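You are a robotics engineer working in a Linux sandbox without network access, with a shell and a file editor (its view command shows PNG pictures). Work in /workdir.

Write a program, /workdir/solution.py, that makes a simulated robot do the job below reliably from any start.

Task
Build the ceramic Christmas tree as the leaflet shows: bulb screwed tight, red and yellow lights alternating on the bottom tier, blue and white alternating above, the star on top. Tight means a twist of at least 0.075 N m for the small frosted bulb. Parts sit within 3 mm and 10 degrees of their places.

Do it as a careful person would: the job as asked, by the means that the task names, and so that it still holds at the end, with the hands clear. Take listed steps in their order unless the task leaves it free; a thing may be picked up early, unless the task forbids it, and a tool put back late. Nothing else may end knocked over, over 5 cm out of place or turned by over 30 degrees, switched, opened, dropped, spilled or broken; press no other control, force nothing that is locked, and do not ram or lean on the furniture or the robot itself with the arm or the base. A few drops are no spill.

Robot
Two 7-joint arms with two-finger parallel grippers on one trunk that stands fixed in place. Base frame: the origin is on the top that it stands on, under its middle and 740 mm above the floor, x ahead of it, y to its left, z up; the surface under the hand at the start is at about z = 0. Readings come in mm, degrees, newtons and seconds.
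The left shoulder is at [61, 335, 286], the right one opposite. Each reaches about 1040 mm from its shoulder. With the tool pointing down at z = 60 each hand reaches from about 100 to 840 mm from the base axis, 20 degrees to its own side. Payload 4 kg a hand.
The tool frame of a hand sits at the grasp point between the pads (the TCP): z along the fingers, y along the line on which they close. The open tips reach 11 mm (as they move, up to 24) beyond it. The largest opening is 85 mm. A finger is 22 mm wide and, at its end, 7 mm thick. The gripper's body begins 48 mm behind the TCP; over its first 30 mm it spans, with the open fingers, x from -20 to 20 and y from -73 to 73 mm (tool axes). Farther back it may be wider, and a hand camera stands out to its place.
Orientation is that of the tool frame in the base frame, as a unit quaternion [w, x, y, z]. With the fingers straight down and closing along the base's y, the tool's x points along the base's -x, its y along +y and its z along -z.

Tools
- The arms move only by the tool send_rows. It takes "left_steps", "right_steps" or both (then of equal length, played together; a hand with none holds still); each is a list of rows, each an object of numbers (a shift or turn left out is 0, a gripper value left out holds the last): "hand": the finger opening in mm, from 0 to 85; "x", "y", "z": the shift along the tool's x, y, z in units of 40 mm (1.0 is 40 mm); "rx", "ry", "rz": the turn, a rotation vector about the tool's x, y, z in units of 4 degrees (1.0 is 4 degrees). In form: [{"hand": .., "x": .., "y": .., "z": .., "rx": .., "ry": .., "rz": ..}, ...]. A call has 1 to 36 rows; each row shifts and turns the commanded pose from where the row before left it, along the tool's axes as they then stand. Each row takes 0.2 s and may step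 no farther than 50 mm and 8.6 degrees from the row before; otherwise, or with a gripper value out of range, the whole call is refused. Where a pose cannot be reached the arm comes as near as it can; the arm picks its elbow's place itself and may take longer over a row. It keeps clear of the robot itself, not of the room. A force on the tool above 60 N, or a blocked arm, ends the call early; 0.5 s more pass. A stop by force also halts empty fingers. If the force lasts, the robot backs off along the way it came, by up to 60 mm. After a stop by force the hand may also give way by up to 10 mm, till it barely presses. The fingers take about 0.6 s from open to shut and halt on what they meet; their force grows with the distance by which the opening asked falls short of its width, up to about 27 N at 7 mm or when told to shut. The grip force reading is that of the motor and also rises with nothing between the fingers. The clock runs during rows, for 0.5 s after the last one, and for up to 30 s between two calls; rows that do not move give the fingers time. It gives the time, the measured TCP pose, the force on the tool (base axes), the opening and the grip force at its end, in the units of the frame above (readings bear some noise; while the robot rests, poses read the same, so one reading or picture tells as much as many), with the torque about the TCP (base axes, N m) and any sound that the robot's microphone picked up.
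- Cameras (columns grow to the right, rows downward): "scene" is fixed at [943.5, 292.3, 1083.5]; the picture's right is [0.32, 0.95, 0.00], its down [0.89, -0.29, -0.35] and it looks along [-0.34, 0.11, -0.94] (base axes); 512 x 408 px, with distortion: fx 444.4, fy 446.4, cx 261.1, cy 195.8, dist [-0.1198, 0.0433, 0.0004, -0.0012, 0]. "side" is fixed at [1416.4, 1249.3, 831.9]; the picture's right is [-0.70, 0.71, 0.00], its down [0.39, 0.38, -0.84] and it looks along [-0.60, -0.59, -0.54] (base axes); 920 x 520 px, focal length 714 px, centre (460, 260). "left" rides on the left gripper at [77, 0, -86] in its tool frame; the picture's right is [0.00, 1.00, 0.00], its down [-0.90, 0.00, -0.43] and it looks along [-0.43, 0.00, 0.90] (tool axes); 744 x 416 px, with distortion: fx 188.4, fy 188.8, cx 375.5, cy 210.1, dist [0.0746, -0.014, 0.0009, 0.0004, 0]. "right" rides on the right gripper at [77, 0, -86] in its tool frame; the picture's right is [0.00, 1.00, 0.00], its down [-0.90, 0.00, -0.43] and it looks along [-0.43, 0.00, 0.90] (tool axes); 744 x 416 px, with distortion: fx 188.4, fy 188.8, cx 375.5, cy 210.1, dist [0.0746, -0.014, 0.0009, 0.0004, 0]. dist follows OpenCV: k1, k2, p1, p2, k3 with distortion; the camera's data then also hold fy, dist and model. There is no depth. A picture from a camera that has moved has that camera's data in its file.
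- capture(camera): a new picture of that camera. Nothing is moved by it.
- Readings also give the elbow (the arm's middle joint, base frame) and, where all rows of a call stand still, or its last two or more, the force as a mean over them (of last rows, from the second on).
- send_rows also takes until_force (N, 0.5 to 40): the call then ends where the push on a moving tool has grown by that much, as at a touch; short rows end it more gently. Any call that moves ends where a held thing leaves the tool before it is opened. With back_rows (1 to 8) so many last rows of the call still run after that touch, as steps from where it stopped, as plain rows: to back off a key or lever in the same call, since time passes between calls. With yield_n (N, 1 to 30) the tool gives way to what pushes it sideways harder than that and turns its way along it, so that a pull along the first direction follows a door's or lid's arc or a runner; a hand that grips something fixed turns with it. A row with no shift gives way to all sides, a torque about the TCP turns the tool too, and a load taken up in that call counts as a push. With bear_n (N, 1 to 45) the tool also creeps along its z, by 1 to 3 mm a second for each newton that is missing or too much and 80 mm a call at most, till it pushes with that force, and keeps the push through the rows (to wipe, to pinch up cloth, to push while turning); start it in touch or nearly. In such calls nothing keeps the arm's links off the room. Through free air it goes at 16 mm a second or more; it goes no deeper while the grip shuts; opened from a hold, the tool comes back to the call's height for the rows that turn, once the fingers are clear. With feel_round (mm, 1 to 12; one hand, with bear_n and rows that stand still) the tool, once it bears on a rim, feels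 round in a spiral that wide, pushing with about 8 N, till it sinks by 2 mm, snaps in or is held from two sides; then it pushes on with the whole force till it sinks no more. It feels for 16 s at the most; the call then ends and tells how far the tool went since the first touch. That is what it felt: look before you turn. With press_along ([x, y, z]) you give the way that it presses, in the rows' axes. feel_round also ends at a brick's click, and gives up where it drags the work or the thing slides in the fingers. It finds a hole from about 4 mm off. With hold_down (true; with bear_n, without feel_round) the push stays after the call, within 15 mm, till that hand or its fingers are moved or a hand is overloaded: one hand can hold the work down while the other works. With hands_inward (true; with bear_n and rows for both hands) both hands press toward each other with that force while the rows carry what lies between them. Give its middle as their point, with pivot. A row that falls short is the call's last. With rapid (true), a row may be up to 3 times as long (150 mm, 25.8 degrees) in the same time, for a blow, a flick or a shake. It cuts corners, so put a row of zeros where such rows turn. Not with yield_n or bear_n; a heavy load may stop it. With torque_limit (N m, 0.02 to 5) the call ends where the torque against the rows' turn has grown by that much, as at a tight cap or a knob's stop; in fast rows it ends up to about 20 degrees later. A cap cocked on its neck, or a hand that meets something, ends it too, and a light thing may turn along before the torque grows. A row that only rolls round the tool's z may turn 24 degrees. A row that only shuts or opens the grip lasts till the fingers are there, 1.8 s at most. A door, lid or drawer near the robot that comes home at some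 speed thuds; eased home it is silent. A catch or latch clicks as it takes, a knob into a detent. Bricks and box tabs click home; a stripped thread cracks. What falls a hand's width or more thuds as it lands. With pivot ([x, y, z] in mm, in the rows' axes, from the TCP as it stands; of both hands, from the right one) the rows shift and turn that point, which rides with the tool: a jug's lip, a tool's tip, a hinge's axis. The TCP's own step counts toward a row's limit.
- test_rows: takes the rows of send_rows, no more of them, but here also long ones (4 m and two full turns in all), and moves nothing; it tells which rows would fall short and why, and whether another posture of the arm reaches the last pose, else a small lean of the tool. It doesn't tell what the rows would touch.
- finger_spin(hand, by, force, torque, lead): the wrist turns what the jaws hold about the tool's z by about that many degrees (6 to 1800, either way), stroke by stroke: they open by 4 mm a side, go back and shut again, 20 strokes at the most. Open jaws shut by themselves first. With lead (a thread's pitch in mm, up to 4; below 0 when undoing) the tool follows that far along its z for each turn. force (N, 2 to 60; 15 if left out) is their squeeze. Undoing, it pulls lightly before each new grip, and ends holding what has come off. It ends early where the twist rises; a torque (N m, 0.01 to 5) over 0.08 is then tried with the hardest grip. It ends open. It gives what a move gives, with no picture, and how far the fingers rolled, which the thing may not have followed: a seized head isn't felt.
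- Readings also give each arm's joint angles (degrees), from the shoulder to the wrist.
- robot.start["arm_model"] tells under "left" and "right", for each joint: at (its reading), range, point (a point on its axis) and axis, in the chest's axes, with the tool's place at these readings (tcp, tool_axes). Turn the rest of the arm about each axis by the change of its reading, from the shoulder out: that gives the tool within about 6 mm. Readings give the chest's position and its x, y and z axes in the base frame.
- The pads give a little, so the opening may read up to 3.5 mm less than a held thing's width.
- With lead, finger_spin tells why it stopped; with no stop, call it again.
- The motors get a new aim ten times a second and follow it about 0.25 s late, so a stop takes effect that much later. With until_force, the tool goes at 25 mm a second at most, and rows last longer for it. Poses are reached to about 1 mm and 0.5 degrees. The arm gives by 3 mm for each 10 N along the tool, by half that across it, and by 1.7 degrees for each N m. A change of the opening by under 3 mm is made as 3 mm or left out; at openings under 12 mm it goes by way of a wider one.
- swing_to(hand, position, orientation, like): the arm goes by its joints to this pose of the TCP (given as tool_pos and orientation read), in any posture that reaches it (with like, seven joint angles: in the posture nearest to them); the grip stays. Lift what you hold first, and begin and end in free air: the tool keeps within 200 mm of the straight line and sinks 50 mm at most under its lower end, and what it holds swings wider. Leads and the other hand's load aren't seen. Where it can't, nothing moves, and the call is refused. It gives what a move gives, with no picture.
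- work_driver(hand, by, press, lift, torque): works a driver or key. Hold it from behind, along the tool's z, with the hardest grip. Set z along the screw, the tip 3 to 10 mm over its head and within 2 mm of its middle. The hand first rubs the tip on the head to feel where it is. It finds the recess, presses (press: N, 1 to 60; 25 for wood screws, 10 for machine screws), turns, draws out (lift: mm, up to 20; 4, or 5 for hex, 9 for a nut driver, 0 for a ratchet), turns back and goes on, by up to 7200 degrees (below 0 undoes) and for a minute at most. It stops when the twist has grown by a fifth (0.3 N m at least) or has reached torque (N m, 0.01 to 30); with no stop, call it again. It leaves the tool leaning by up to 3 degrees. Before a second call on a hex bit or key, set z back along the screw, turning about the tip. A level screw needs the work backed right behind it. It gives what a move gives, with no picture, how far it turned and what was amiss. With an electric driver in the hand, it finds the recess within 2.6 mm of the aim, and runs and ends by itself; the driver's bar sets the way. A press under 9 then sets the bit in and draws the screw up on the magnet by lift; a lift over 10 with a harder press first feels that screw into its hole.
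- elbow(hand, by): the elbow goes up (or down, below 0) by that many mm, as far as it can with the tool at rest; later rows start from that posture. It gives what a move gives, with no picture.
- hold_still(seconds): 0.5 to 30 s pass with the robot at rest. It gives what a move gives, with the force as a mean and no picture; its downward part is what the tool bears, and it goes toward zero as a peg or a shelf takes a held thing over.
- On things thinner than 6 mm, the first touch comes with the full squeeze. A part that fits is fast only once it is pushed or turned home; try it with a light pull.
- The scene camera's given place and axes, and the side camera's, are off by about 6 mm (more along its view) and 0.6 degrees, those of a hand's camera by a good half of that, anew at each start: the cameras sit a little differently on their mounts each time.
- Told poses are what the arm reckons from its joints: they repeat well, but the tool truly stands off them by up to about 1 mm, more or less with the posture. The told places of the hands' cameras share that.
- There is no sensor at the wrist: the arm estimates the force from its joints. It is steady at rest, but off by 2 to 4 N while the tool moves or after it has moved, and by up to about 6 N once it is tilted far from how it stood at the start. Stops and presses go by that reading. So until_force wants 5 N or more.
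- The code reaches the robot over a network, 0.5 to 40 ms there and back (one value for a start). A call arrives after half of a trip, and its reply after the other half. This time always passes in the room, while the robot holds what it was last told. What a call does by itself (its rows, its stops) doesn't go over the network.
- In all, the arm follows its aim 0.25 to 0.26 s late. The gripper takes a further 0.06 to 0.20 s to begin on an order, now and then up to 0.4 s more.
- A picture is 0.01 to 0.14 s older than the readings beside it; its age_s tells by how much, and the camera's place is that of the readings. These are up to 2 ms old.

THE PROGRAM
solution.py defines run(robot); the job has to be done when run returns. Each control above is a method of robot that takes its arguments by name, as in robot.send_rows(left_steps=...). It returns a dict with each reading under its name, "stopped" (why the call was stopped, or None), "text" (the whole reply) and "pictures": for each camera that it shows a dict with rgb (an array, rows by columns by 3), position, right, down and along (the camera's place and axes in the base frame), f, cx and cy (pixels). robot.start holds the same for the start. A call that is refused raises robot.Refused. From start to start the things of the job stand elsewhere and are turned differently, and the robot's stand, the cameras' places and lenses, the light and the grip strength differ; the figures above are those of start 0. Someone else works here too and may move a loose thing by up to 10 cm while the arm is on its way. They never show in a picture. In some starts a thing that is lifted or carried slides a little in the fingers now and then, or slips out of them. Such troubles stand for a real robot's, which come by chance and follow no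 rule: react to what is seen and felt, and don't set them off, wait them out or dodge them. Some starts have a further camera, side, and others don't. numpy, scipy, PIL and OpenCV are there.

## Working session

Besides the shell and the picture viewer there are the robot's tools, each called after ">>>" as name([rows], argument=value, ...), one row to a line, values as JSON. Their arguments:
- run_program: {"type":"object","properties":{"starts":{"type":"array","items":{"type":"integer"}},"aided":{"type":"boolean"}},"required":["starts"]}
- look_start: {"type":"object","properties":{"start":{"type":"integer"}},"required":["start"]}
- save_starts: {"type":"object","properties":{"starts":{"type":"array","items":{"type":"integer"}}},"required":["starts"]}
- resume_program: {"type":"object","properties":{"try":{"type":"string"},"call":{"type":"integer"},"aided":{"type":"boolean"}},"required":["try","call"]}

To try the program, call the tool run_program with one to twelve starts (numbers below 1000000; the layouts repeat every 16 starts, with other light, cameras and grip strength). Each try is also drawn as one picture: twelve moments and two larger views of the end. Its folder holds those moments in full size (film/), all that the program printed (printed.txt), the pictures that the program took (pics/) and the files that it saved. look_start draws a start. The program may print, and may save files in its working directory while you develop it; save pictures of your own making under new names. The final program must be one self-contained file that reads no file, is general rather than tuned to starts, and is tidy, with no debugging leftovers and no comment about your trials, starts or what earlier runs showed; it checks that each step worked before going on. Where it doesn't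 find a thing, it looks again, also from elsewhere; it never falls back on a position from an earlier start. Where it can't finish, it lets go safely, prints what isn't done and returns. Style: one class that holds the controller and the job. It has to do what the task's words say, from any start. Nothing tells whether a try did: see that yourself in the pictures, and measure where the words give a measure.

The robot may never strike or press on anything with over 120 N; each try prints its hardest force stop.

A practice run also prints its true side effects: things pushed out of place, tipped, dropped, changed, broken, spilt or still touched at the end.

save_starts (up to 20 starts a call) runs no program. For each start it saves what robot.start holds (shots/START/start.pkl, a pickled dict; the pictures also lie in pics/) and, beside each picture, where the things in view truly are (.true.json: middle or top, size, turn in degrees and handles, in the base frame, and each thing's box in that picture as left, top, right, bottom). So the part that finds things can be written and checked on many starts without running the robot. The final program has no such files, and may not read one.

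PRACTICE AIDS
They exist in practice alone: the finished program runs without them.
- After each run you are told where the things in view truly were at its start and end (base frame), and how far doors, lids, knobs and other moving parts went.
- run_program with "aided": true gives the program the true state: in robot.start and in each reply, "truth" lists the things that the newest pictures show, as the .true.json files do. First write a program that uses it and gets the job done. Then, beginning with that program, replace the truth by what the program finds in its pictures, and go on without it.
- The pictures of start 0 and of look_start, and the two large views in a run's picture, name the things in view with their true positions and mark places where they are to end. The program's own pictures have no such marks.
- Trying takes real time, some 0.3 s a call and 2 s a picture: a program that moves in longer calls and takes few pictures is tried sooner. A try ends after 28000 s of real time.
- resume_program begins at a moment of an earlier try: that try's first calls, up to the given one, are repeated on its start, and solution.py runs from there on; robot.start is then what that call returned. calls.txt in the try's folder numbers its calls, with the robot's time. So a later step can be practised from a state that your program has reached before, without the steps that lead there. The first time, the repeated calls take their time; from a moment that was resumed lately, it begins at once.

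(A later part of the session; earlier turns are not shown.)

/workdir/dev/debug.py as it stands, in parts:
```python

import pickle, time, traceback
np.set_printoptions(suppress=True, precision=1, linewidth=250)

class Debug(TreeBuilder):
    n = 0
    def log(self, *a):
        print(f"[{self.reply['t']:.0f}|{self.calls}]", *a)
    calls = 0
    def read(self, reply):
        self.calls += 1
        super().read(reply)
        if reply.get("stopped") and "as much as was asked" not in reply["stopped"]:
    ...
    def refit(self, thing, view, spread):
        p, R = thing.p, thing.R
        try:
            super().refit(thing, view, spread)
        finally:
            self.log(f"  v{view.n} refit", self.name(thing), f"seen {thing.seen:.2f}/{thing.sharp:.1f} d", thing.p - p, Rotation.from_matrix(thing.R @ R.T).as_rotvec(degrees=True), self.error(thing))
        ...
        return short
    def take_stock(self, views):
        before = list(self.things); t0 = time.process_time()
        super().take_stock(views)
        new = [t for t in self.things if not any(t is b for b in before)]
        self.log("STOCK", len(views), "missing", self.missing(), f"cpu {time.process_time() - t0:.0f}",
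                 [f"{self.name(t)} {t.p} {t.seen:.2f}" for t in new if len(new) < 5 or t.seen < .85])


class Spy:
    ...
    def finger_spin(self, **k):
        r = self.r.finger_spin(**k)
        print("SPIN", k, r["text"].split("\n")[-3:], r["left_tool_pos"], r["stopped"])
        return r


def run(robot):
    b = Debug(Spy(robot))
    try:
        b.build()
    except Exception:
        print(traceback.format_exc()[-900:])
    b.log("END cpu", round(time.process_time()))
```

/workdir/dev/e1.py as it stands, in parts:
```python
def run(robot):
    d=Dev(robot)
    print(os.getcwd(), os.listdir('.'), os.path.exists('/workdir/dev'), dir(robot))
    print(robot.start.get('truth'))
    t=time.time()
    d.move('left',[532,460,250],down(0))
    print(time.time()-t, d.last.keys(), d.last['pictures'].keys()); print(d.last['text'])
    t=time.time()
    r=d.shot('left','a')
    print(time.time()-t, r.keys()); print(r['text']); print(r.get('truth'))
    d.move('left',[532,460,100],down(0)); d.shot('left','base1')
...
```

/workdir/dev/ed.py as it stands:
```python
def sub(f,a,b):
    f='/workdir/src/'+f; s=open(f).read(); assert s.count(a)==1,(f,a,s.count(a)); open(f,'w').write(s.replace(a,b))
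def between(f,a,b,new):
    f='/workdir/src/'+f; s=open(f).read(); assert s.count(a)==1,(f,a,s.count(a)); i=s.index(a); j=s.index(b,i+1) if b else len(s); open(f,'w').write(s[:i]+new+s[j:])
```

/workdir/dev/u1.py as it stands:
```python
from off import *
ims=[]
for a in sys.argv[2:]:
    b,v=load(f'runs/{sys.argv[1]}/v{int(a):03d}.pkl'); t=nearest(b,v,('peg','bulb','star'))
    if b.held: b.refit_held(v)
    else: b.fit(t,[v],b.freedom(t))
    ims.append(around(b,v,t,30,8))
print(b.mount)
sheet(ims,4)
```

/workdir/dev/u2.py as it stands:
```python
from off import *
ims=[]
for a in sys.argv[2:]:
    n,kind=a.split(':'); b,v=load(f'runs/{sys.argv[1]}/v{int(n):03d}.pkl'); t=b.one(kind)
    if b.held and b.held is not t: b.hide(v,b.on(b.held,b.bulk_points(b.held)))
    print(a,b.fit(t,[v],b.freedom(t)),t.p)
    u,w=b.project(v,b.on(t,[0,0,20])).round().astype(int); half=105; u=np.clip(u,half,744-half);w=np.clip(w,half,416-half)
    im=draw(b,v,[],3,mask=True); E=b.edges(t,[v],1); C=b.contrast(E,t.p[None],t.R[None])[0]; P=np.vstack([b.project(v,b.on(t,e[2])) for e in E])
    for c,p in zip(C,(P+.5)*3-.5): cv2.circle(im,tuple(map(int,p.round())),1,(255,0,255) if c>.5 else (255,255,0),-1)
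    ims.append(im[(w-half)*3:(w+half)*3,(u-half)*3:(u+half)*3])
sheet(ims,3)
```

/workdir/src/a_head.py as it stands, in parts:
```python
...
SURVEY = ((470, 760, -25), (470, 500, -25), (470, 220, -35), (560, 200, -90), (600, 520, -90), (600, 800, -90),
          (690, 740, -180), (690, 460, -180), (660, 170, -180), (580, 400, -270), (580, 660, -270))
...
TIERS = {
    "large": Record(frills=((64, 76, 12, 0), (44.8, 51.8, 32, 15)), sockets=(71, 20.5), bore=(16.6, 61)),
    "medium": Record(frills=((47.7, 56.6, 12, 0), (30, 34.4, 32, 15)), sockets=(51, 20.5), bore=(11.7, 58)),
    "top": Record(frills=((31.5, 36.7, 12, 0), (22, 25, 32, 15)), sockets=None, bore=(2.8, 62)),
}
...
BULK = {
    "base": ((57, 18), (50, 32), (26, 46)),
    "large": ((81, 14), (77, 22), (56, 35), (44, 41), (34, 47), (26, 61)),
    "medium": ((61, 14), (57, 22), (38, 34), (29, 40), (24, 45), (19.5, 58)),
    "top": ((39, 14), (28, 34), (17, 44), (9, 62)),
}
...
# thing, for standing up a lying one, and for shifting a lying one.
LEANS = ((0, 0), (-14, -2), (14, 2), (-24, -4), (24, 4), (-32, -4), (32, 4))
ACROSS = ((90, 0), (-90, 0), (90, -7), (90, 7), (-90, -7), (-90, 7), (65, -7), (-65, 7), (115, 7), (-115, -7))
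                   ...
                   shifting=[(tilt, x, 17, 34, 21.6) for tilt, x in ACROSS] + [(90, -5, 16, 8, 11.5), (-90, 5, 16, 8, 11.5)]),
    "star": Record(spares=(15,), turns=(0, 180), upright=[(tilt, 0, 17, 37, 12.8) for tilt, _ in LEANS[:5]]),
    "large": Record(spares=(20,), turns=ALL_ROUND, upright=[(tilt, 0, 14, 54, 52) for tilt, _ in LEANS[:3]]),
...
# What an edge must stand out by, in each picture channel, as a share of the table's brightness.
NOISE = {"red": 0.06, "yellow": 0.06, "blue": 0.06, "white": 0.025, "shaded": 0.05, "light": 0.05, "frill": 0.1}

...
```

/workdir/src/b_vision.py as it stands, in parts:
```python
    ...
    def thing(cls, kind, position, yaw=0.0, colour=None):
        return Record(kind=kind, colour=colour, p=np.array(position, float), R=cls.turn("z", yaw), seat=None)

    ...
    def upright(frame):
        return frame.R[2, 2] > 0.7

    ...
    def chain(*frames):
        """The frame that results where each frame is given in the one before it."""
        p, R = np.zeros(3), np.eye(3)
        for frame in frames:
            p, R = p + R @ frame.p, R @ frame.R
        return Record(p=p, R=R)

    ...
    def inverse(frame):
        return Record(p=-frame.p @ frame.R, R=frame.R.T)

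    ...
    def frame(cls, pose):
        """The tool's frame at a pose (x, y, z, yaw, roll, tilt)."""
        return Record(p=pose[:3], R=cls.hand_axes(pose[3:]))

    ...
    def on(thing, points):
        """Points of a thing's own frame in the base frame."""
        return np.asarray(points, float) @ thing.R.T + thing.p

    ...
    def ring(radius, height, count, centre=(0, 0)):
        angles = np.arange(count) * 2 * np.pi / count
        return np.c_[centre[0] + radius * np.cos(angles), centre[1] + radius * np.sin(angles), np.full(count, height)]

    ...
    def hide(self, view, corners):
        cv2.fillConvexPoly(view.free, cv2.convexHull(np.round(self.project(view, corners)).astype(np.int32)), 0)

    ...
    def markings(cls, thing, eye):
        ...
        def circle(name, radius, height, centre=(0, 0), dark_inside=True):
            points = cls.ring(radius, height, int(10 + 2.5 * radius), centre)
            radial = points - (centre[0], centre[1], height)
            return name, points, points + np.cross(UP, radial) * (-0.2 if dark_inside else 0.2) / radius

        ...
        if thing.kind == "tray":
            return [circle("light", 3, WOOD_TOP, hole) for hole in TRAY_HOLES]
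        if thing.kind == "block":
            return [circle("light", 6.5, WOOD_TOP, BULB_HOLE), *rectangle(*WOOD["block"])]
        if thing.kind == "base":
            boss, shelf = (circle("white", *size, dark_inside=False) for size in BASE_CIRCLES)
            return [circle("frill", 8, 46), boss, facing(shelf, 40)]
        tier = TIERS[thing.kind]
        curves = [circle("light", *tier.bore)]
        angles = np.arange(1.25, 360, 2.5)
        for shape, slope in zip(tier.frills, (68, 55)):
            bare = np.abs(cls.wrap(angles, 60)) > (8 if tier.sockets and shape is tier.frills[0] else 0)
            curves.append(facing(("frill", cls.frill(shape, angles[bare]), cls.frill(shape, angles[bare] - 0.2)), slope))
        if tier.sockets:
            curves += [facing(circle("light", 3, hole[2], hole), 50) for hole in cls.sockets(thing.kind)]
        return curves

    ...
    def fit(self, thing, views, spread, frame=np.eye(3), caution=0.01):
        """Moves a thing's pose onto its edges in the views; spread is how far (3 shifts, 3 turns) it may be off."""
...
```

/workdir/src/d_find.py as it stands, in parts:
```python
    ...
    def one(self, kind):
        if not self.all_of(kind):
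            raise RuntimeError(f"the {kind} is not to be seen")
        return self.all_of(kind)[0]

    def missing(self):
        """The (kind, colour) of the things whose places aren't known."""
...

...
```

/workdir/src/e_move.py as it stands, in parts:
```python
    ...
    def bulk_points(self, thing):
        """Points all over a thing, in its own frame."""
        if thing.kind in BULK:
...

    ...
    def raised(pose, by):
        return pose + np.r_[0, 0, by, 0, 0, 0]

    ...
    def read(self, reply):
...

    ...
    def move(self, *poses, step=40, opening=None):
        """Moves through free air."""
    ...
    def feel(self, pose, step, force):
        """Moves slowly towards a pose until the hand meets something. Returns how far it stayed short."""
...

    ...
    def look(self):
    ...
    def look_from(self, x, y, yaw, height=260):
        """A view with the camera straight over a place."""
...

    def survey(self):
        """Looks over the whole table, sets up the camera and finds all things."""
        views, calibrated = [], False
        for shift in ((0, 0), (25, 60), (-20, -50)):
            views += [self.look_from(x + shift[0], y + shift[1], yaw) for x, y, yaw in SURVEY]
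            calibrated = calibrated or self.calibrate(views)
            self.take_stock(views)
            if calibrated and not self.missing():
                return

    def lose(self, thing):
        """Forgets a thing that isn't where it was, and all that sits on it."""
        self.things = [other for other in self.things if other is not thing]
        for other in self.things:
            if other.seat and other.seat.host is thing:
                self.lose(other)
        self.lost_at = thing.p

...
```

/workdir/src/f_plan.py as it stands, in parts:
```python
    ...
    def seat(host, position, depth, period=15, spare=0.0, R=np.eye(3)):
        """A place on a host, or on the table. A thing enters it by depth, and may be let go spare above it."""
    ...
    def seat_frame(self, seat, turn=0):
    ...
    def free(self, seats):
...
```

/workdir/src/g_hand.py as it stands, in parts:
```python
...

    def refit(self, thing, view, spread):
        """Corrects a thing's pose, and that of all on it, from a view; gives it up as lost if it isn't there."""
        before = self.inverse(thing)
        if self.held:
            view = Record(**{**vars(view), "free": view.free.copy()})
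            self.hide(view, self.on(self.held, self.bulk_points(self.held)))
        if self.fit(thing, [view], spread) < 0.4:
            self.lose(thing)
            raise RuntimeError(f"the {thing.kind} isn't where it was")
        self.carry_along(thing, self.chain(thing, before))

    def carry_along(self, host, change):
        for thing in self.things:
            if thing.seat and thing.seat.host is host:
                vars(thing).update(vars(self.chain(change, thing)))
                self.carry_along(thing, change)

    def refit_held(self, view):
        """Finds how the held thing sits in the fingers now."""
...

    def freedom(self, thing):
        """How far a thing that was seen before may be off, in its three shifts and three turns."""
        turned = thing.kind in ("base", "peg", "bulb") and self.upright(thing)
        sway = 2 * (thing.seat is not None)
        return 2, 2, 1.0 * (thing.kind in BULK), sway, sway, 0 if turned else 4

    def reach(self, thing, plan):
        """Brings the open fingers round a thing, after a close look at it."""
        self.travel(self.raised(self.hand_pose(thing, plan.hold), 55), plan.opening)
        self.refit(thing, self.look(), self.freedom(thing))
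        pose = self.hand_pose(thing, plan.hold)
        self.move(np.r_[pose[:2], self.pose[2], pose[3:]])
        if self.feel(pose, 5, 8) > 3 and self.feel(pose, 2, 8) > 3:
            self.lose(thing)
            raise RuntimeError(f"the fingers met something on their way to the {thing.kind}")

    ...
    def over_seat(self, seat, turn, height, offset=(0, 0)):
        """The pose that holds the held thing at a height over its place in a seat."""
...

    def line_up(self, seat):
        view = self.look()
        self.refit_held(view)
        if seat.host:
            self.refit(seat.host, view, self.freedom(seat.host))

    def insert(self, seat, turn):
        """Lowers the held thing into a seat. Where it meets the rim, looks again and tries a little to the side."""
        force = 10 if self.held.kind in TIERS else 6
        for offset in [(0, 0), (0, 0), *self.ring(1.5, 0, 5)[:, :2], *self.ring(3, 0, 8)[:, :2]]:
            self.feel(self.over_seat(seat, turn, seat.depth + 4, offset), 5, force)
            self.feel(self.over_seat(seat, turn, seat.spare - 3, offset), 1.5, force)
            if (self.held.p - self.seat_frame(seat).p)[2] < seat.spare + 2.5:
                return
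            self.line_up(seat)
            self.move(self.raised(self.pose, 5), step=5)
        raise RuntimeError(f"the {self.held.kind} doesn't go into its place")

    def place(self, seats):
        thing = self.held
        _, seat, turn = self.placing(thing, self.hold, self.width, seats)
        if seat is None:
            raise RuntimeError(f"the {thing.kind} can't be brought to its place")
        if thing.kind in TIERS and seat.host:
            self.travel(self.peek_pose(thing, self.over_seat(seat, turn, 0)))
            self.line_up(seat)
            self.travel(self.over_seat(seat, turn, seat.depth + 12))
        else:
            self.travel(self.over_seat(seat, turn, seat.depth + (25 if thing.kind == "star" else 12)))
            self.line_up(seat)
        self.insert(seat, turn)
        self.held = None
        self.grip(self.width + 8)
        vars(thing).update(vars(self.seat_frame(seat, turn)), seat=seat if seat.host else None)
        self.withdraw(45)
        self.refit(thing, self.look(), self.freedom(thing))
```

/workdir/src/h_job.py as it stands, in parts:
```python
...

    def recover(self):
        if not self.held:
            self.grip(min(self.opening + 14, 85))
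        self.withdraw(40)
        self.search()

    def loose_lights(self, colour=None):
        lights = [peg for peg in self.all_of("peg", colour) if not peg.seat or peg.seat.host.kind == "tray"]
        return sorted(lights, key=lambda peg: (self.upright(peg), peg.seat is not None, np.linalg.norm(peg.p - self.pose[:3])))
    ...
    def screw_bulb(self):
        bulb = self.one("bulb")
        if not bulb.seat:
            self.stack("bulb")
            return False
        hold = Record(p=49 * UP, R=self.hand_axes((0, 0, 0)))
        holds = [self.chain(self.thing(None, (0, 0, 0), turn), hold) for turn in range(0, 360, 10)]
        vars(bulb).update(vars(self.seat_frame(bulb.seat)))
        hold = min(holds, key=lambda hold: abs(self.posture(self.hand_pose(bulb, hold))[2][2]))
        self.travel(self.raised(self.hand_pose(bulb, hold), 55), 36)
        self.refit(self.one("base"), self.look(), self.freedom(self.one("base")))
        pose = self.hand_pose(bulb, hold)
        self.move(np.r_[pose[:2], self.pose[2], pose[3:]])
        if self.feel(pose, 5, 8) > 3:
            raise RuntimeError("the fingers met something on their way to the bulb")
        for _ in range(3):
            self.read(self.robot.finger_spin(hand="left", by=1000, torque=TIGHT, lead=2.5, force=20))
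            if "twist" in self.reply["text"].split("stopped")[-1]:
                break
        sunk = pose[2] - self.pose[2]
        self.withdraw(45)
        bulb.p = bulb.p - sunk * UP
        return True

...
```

View /workdir/v/a.png

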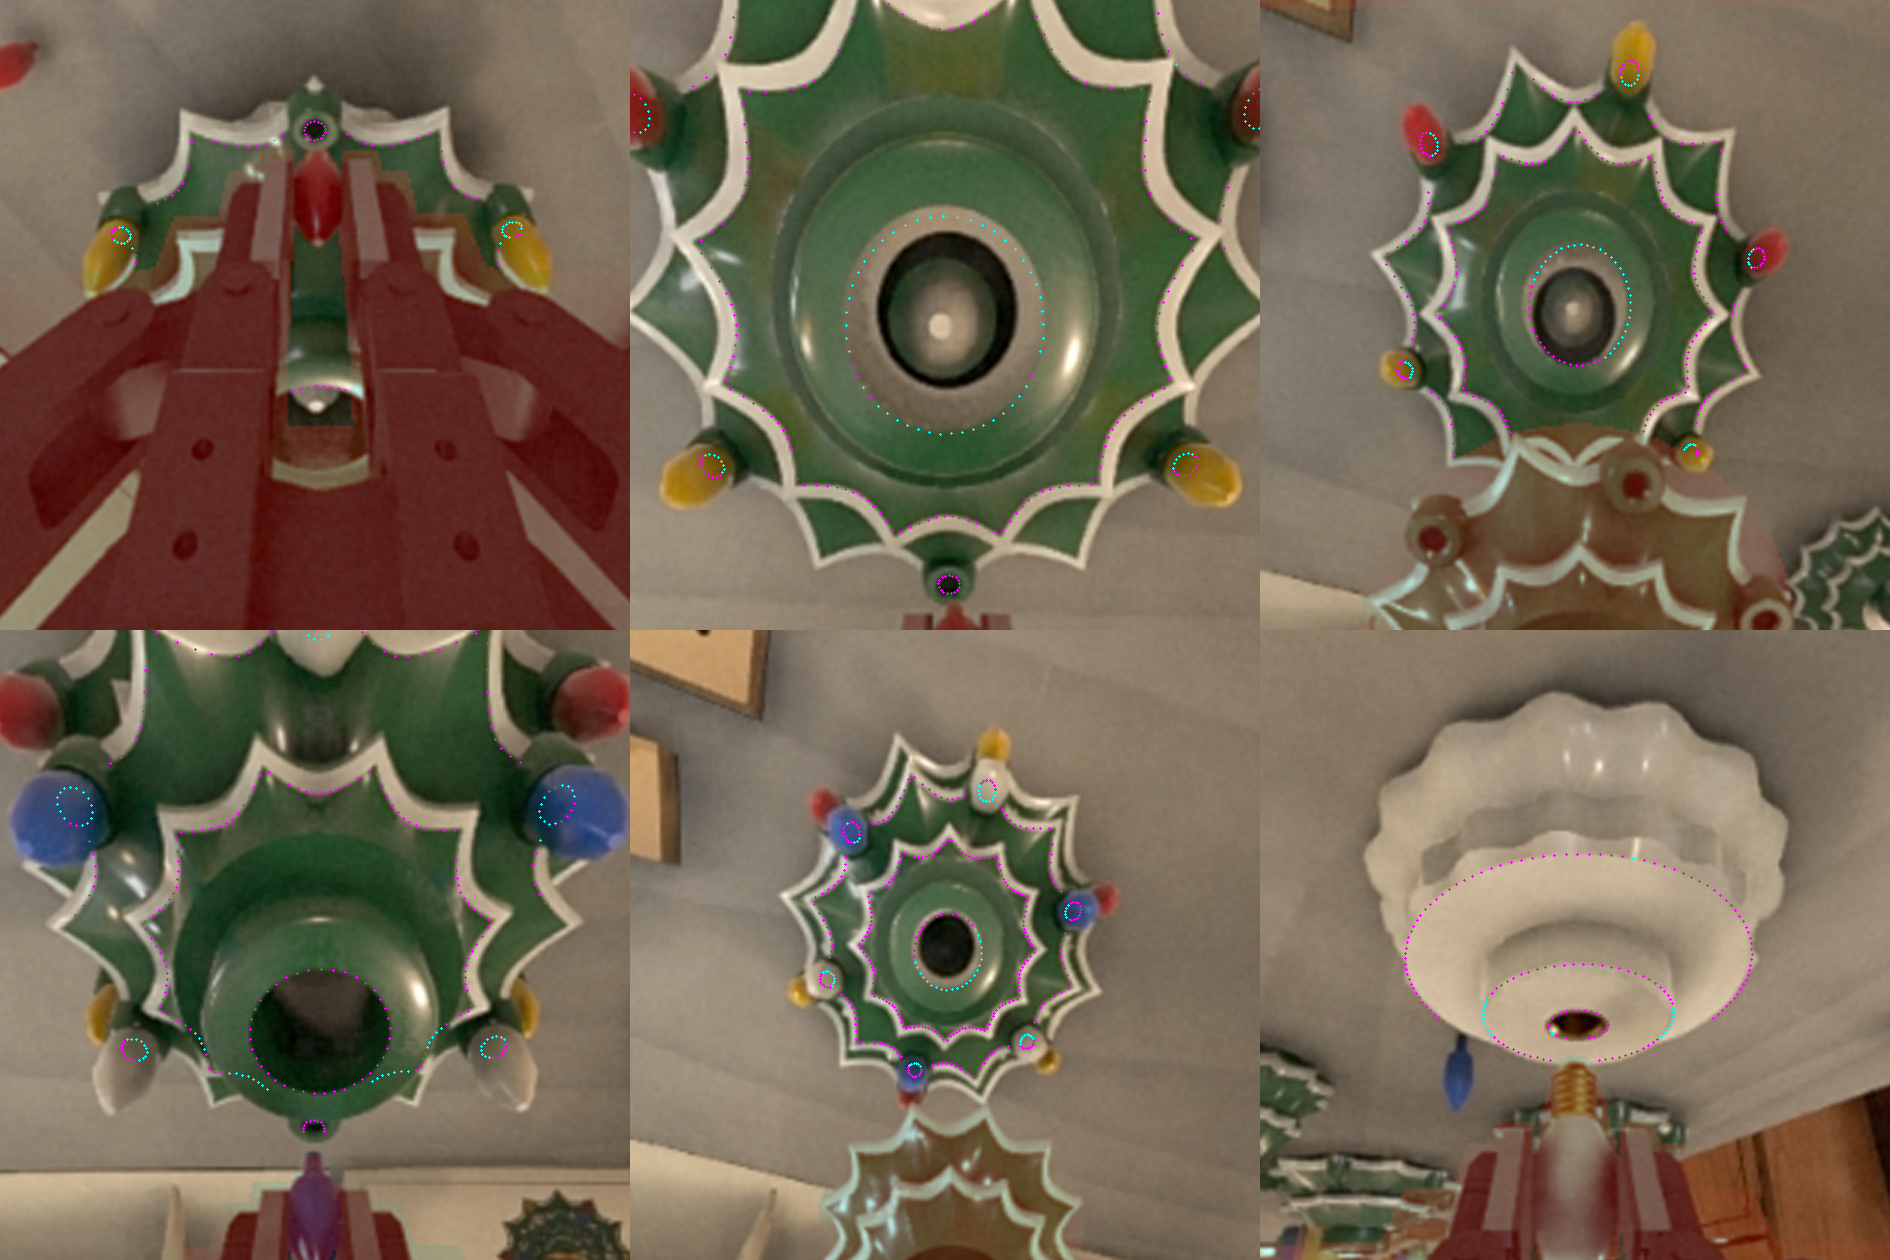

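```bash
cd /workdir && cat > /tmp/e.py <<'E'
import sys; sys.path.insert(0,'/workdir/dev')
from ed import *
sub('b_vision.py','curves = [circle("light", *tier.bore)]','curves = [circle("green" if tier.sockets else "light", *tier.bore)]')
sub('a_head.py','"blue": 0.06, ','"blue": 0.06, "green": 0.03, ')
sub('a_head.py','LEANS = ((0, 0), (-14, -2), (14, 2), (-24, -4), (24, 4), (-32, -4), (32, 4))','LEANS = ((0, 0), (-14, -2), (14, 2), (-24, -4), (-32, -4), (24, 4), (32, 4))')
sub('a_head.py','LEANS[:5]','LEANS[:4]')
between('g_hand.py','    def refit(self','    def carry_along','''    def refit(self, thing, view, sway=0):
        """Corrects a thing's pose, and that of all on it, from a view; gives it up as lost if it isn't there."""
        before = self.inverse(thing)
        view = Record(**{**vars(view), "free": view.free.copy()})
        for other in self.things:
            if other is self.held or other.seat and other.seat.host is thing:
                self.hide(view, self.on(other, self.bulk_points(other)))
        round_ = thing.kind in ("base", "peg", "bulb") and self.upright(thing)
        if thing.kind in BULK:
            thing.p = np.r_[thing.p[:2], self.level(thing)]
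        if self.fit(thing, [view], (2, 2, 1.0 * (thing.kind in BULK), sway, sway, 0 if round_ else 3)) < 0.4:
            self.lose(thing)
            raise RuntimeError(f"the {thing.kind} isn't where it was")
        self.carry_along(thing, self.chain(thing, before))

    def level(self, thing):
        """The height at which a thing's foot belongs."""
        return thing.seat.p[2] + self.level(thing.seat.host) if thing.seat else 0.0

''')
between('g_hand.py','    def freedom(','    def reach','')
sub('g_hand.py','''        self.refit(thing, self.look(), self.freedom(thing))
        pose =''','''        self.refit(thing, self.look())
        pose =''')
between('g_hand.py','    def line_up(','    def place(','''    def line_up(self, seat):
        view = self.look()
        self.refit_held(view)
        if seat.host:
            self.refit(seat.host, view)
        return view

    def height_in(self, seat):
        return (self.held.p - self.seat_frame(seat).p)[2]

    def insert(self, seat, turn):
        """Lowers the held thing into a seat. Where it meets the rim, looks again and tries a little to the side."""
        force = 10 if self.held.kind in TIERS else 6
        for offset in [(0, 0), (0, 0), *self.ring(1.5, 0, 5)[:, :2], *self.ring(3, 0, 8)[:, :2]]:
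            self.feel(self.over_seat(seat, turn, seat.depth + 4, offset), 5, force)
            self.feel(self.over_seat(seat, turn, seat.spare - 3, offset), 1.5, force)
            if seat.spare + 2.5 < self.height_in(seat) < seat.depth - 5:
                self.feel(self.over_seat(seat, turn, seat.spare - 3, offset), 1, force + 6)
            if self.height_in(seat) < max(seat.spare + 2.5, seat.depth - 7):
                return
            # A picture leaves open how far off a small thing is; that it stands on the rim settles it.
            sight = self.held.p - self.line_up(seat).eye
            if self.held.kind not in TIERS:
                self.held.p = self.held.p + sight / sight[2] * np.clip(seat.depth - 0.3 - self.height_in(seat), -4, 4)
                self.hold = self.chain(self.inverse(self.held), self.frame(self.pose))
            self.move(self.raised(self.pose, 5), step=5)
        raise RuntimeError(f"the {self.held.kind} doesn't go into its place")

''')
sub('g_hand.py','self.refit(thing, self.look(), self.freedom(thing))','self.refit(thing, self.look())')
sub('h_job.py','self.look(), self.freedom(self.one("base")))','self.look())')
between('e_move.py','    def survey(','    def lose(','''    def survey(self):
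        """Looks over the whole table, sets up the camera and finds all things."""
        views, calibrated = [], False
        for shift in ((0, 0), (25, 60), (-20, -50)):
            views += [self.look_from(x + shift[0], y + shift[1], yaw) for x, y, yaw in SURVEY]
            calibrated = calibrated or self.calibrate(views)
            self.take_stock(views)
            if calibrated and not self.missing():
                break
        x, y, _ = self.one("tray").p
        if not self.calibrate(views + [self.look_from(x, y, yaw, 170) for yaw in (-270, -190, -110, -30)]):
            raise RuntimeError("the tray's holes, by which the camera is set up, are not to be made out")

''')
s=open('/workdir/dev/debug.py').read()
s=s.replace('''        print(f"[{self.reply['t']:.0f}|{self.calls}]", *a)''','''        print(f"[{self.reply['t']:.0f}|{self.calls}]", *a, file=LOG, flush=True)''').replace('class Debug','LOG = open("log.txt", "w")\n\n\nclass Debug')
s=s.replace('view, spread):','view, *a):').replace('super().refit(thing, view, spread)','super().refit(thing, view, *a)').replace('r["left_tool_pos"], r["stopped"])','r["left_tool_pos"], file=LOG)')
s=s.replace('''    def take_stock''','''    def recover(self):
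        self.log("TROUBLE", sys.exc_info()[1], self.pose)
        super().recover()
    def calibrate(self, views):
        ok = super().calibrate(views)
        self.log("CALIB", ok, np.round(self.mount, 2).tolist())
        return ok
    def take_stock''').replace('import pickle','import sys, pickle')
s=s.replace('''        print(traceback.format_exc()[-900:])''','''        b.log(traceback.format_exc()); print("CRASH", sys.exc_info()[1])''')
open('/workdir/dev/debug.py','w').write(s)
E
python3 /tmp/e.py; sed -i 's/b.freedom(t)/(2,2,1.*(t.kind in BULK),0,0,3*(t.kind not in ("base","peg","bulb") or not b.upright(t)))/' dev/u1.py dev/u2.py; dev/mk.sh
```

```text
1289 solution.py
```

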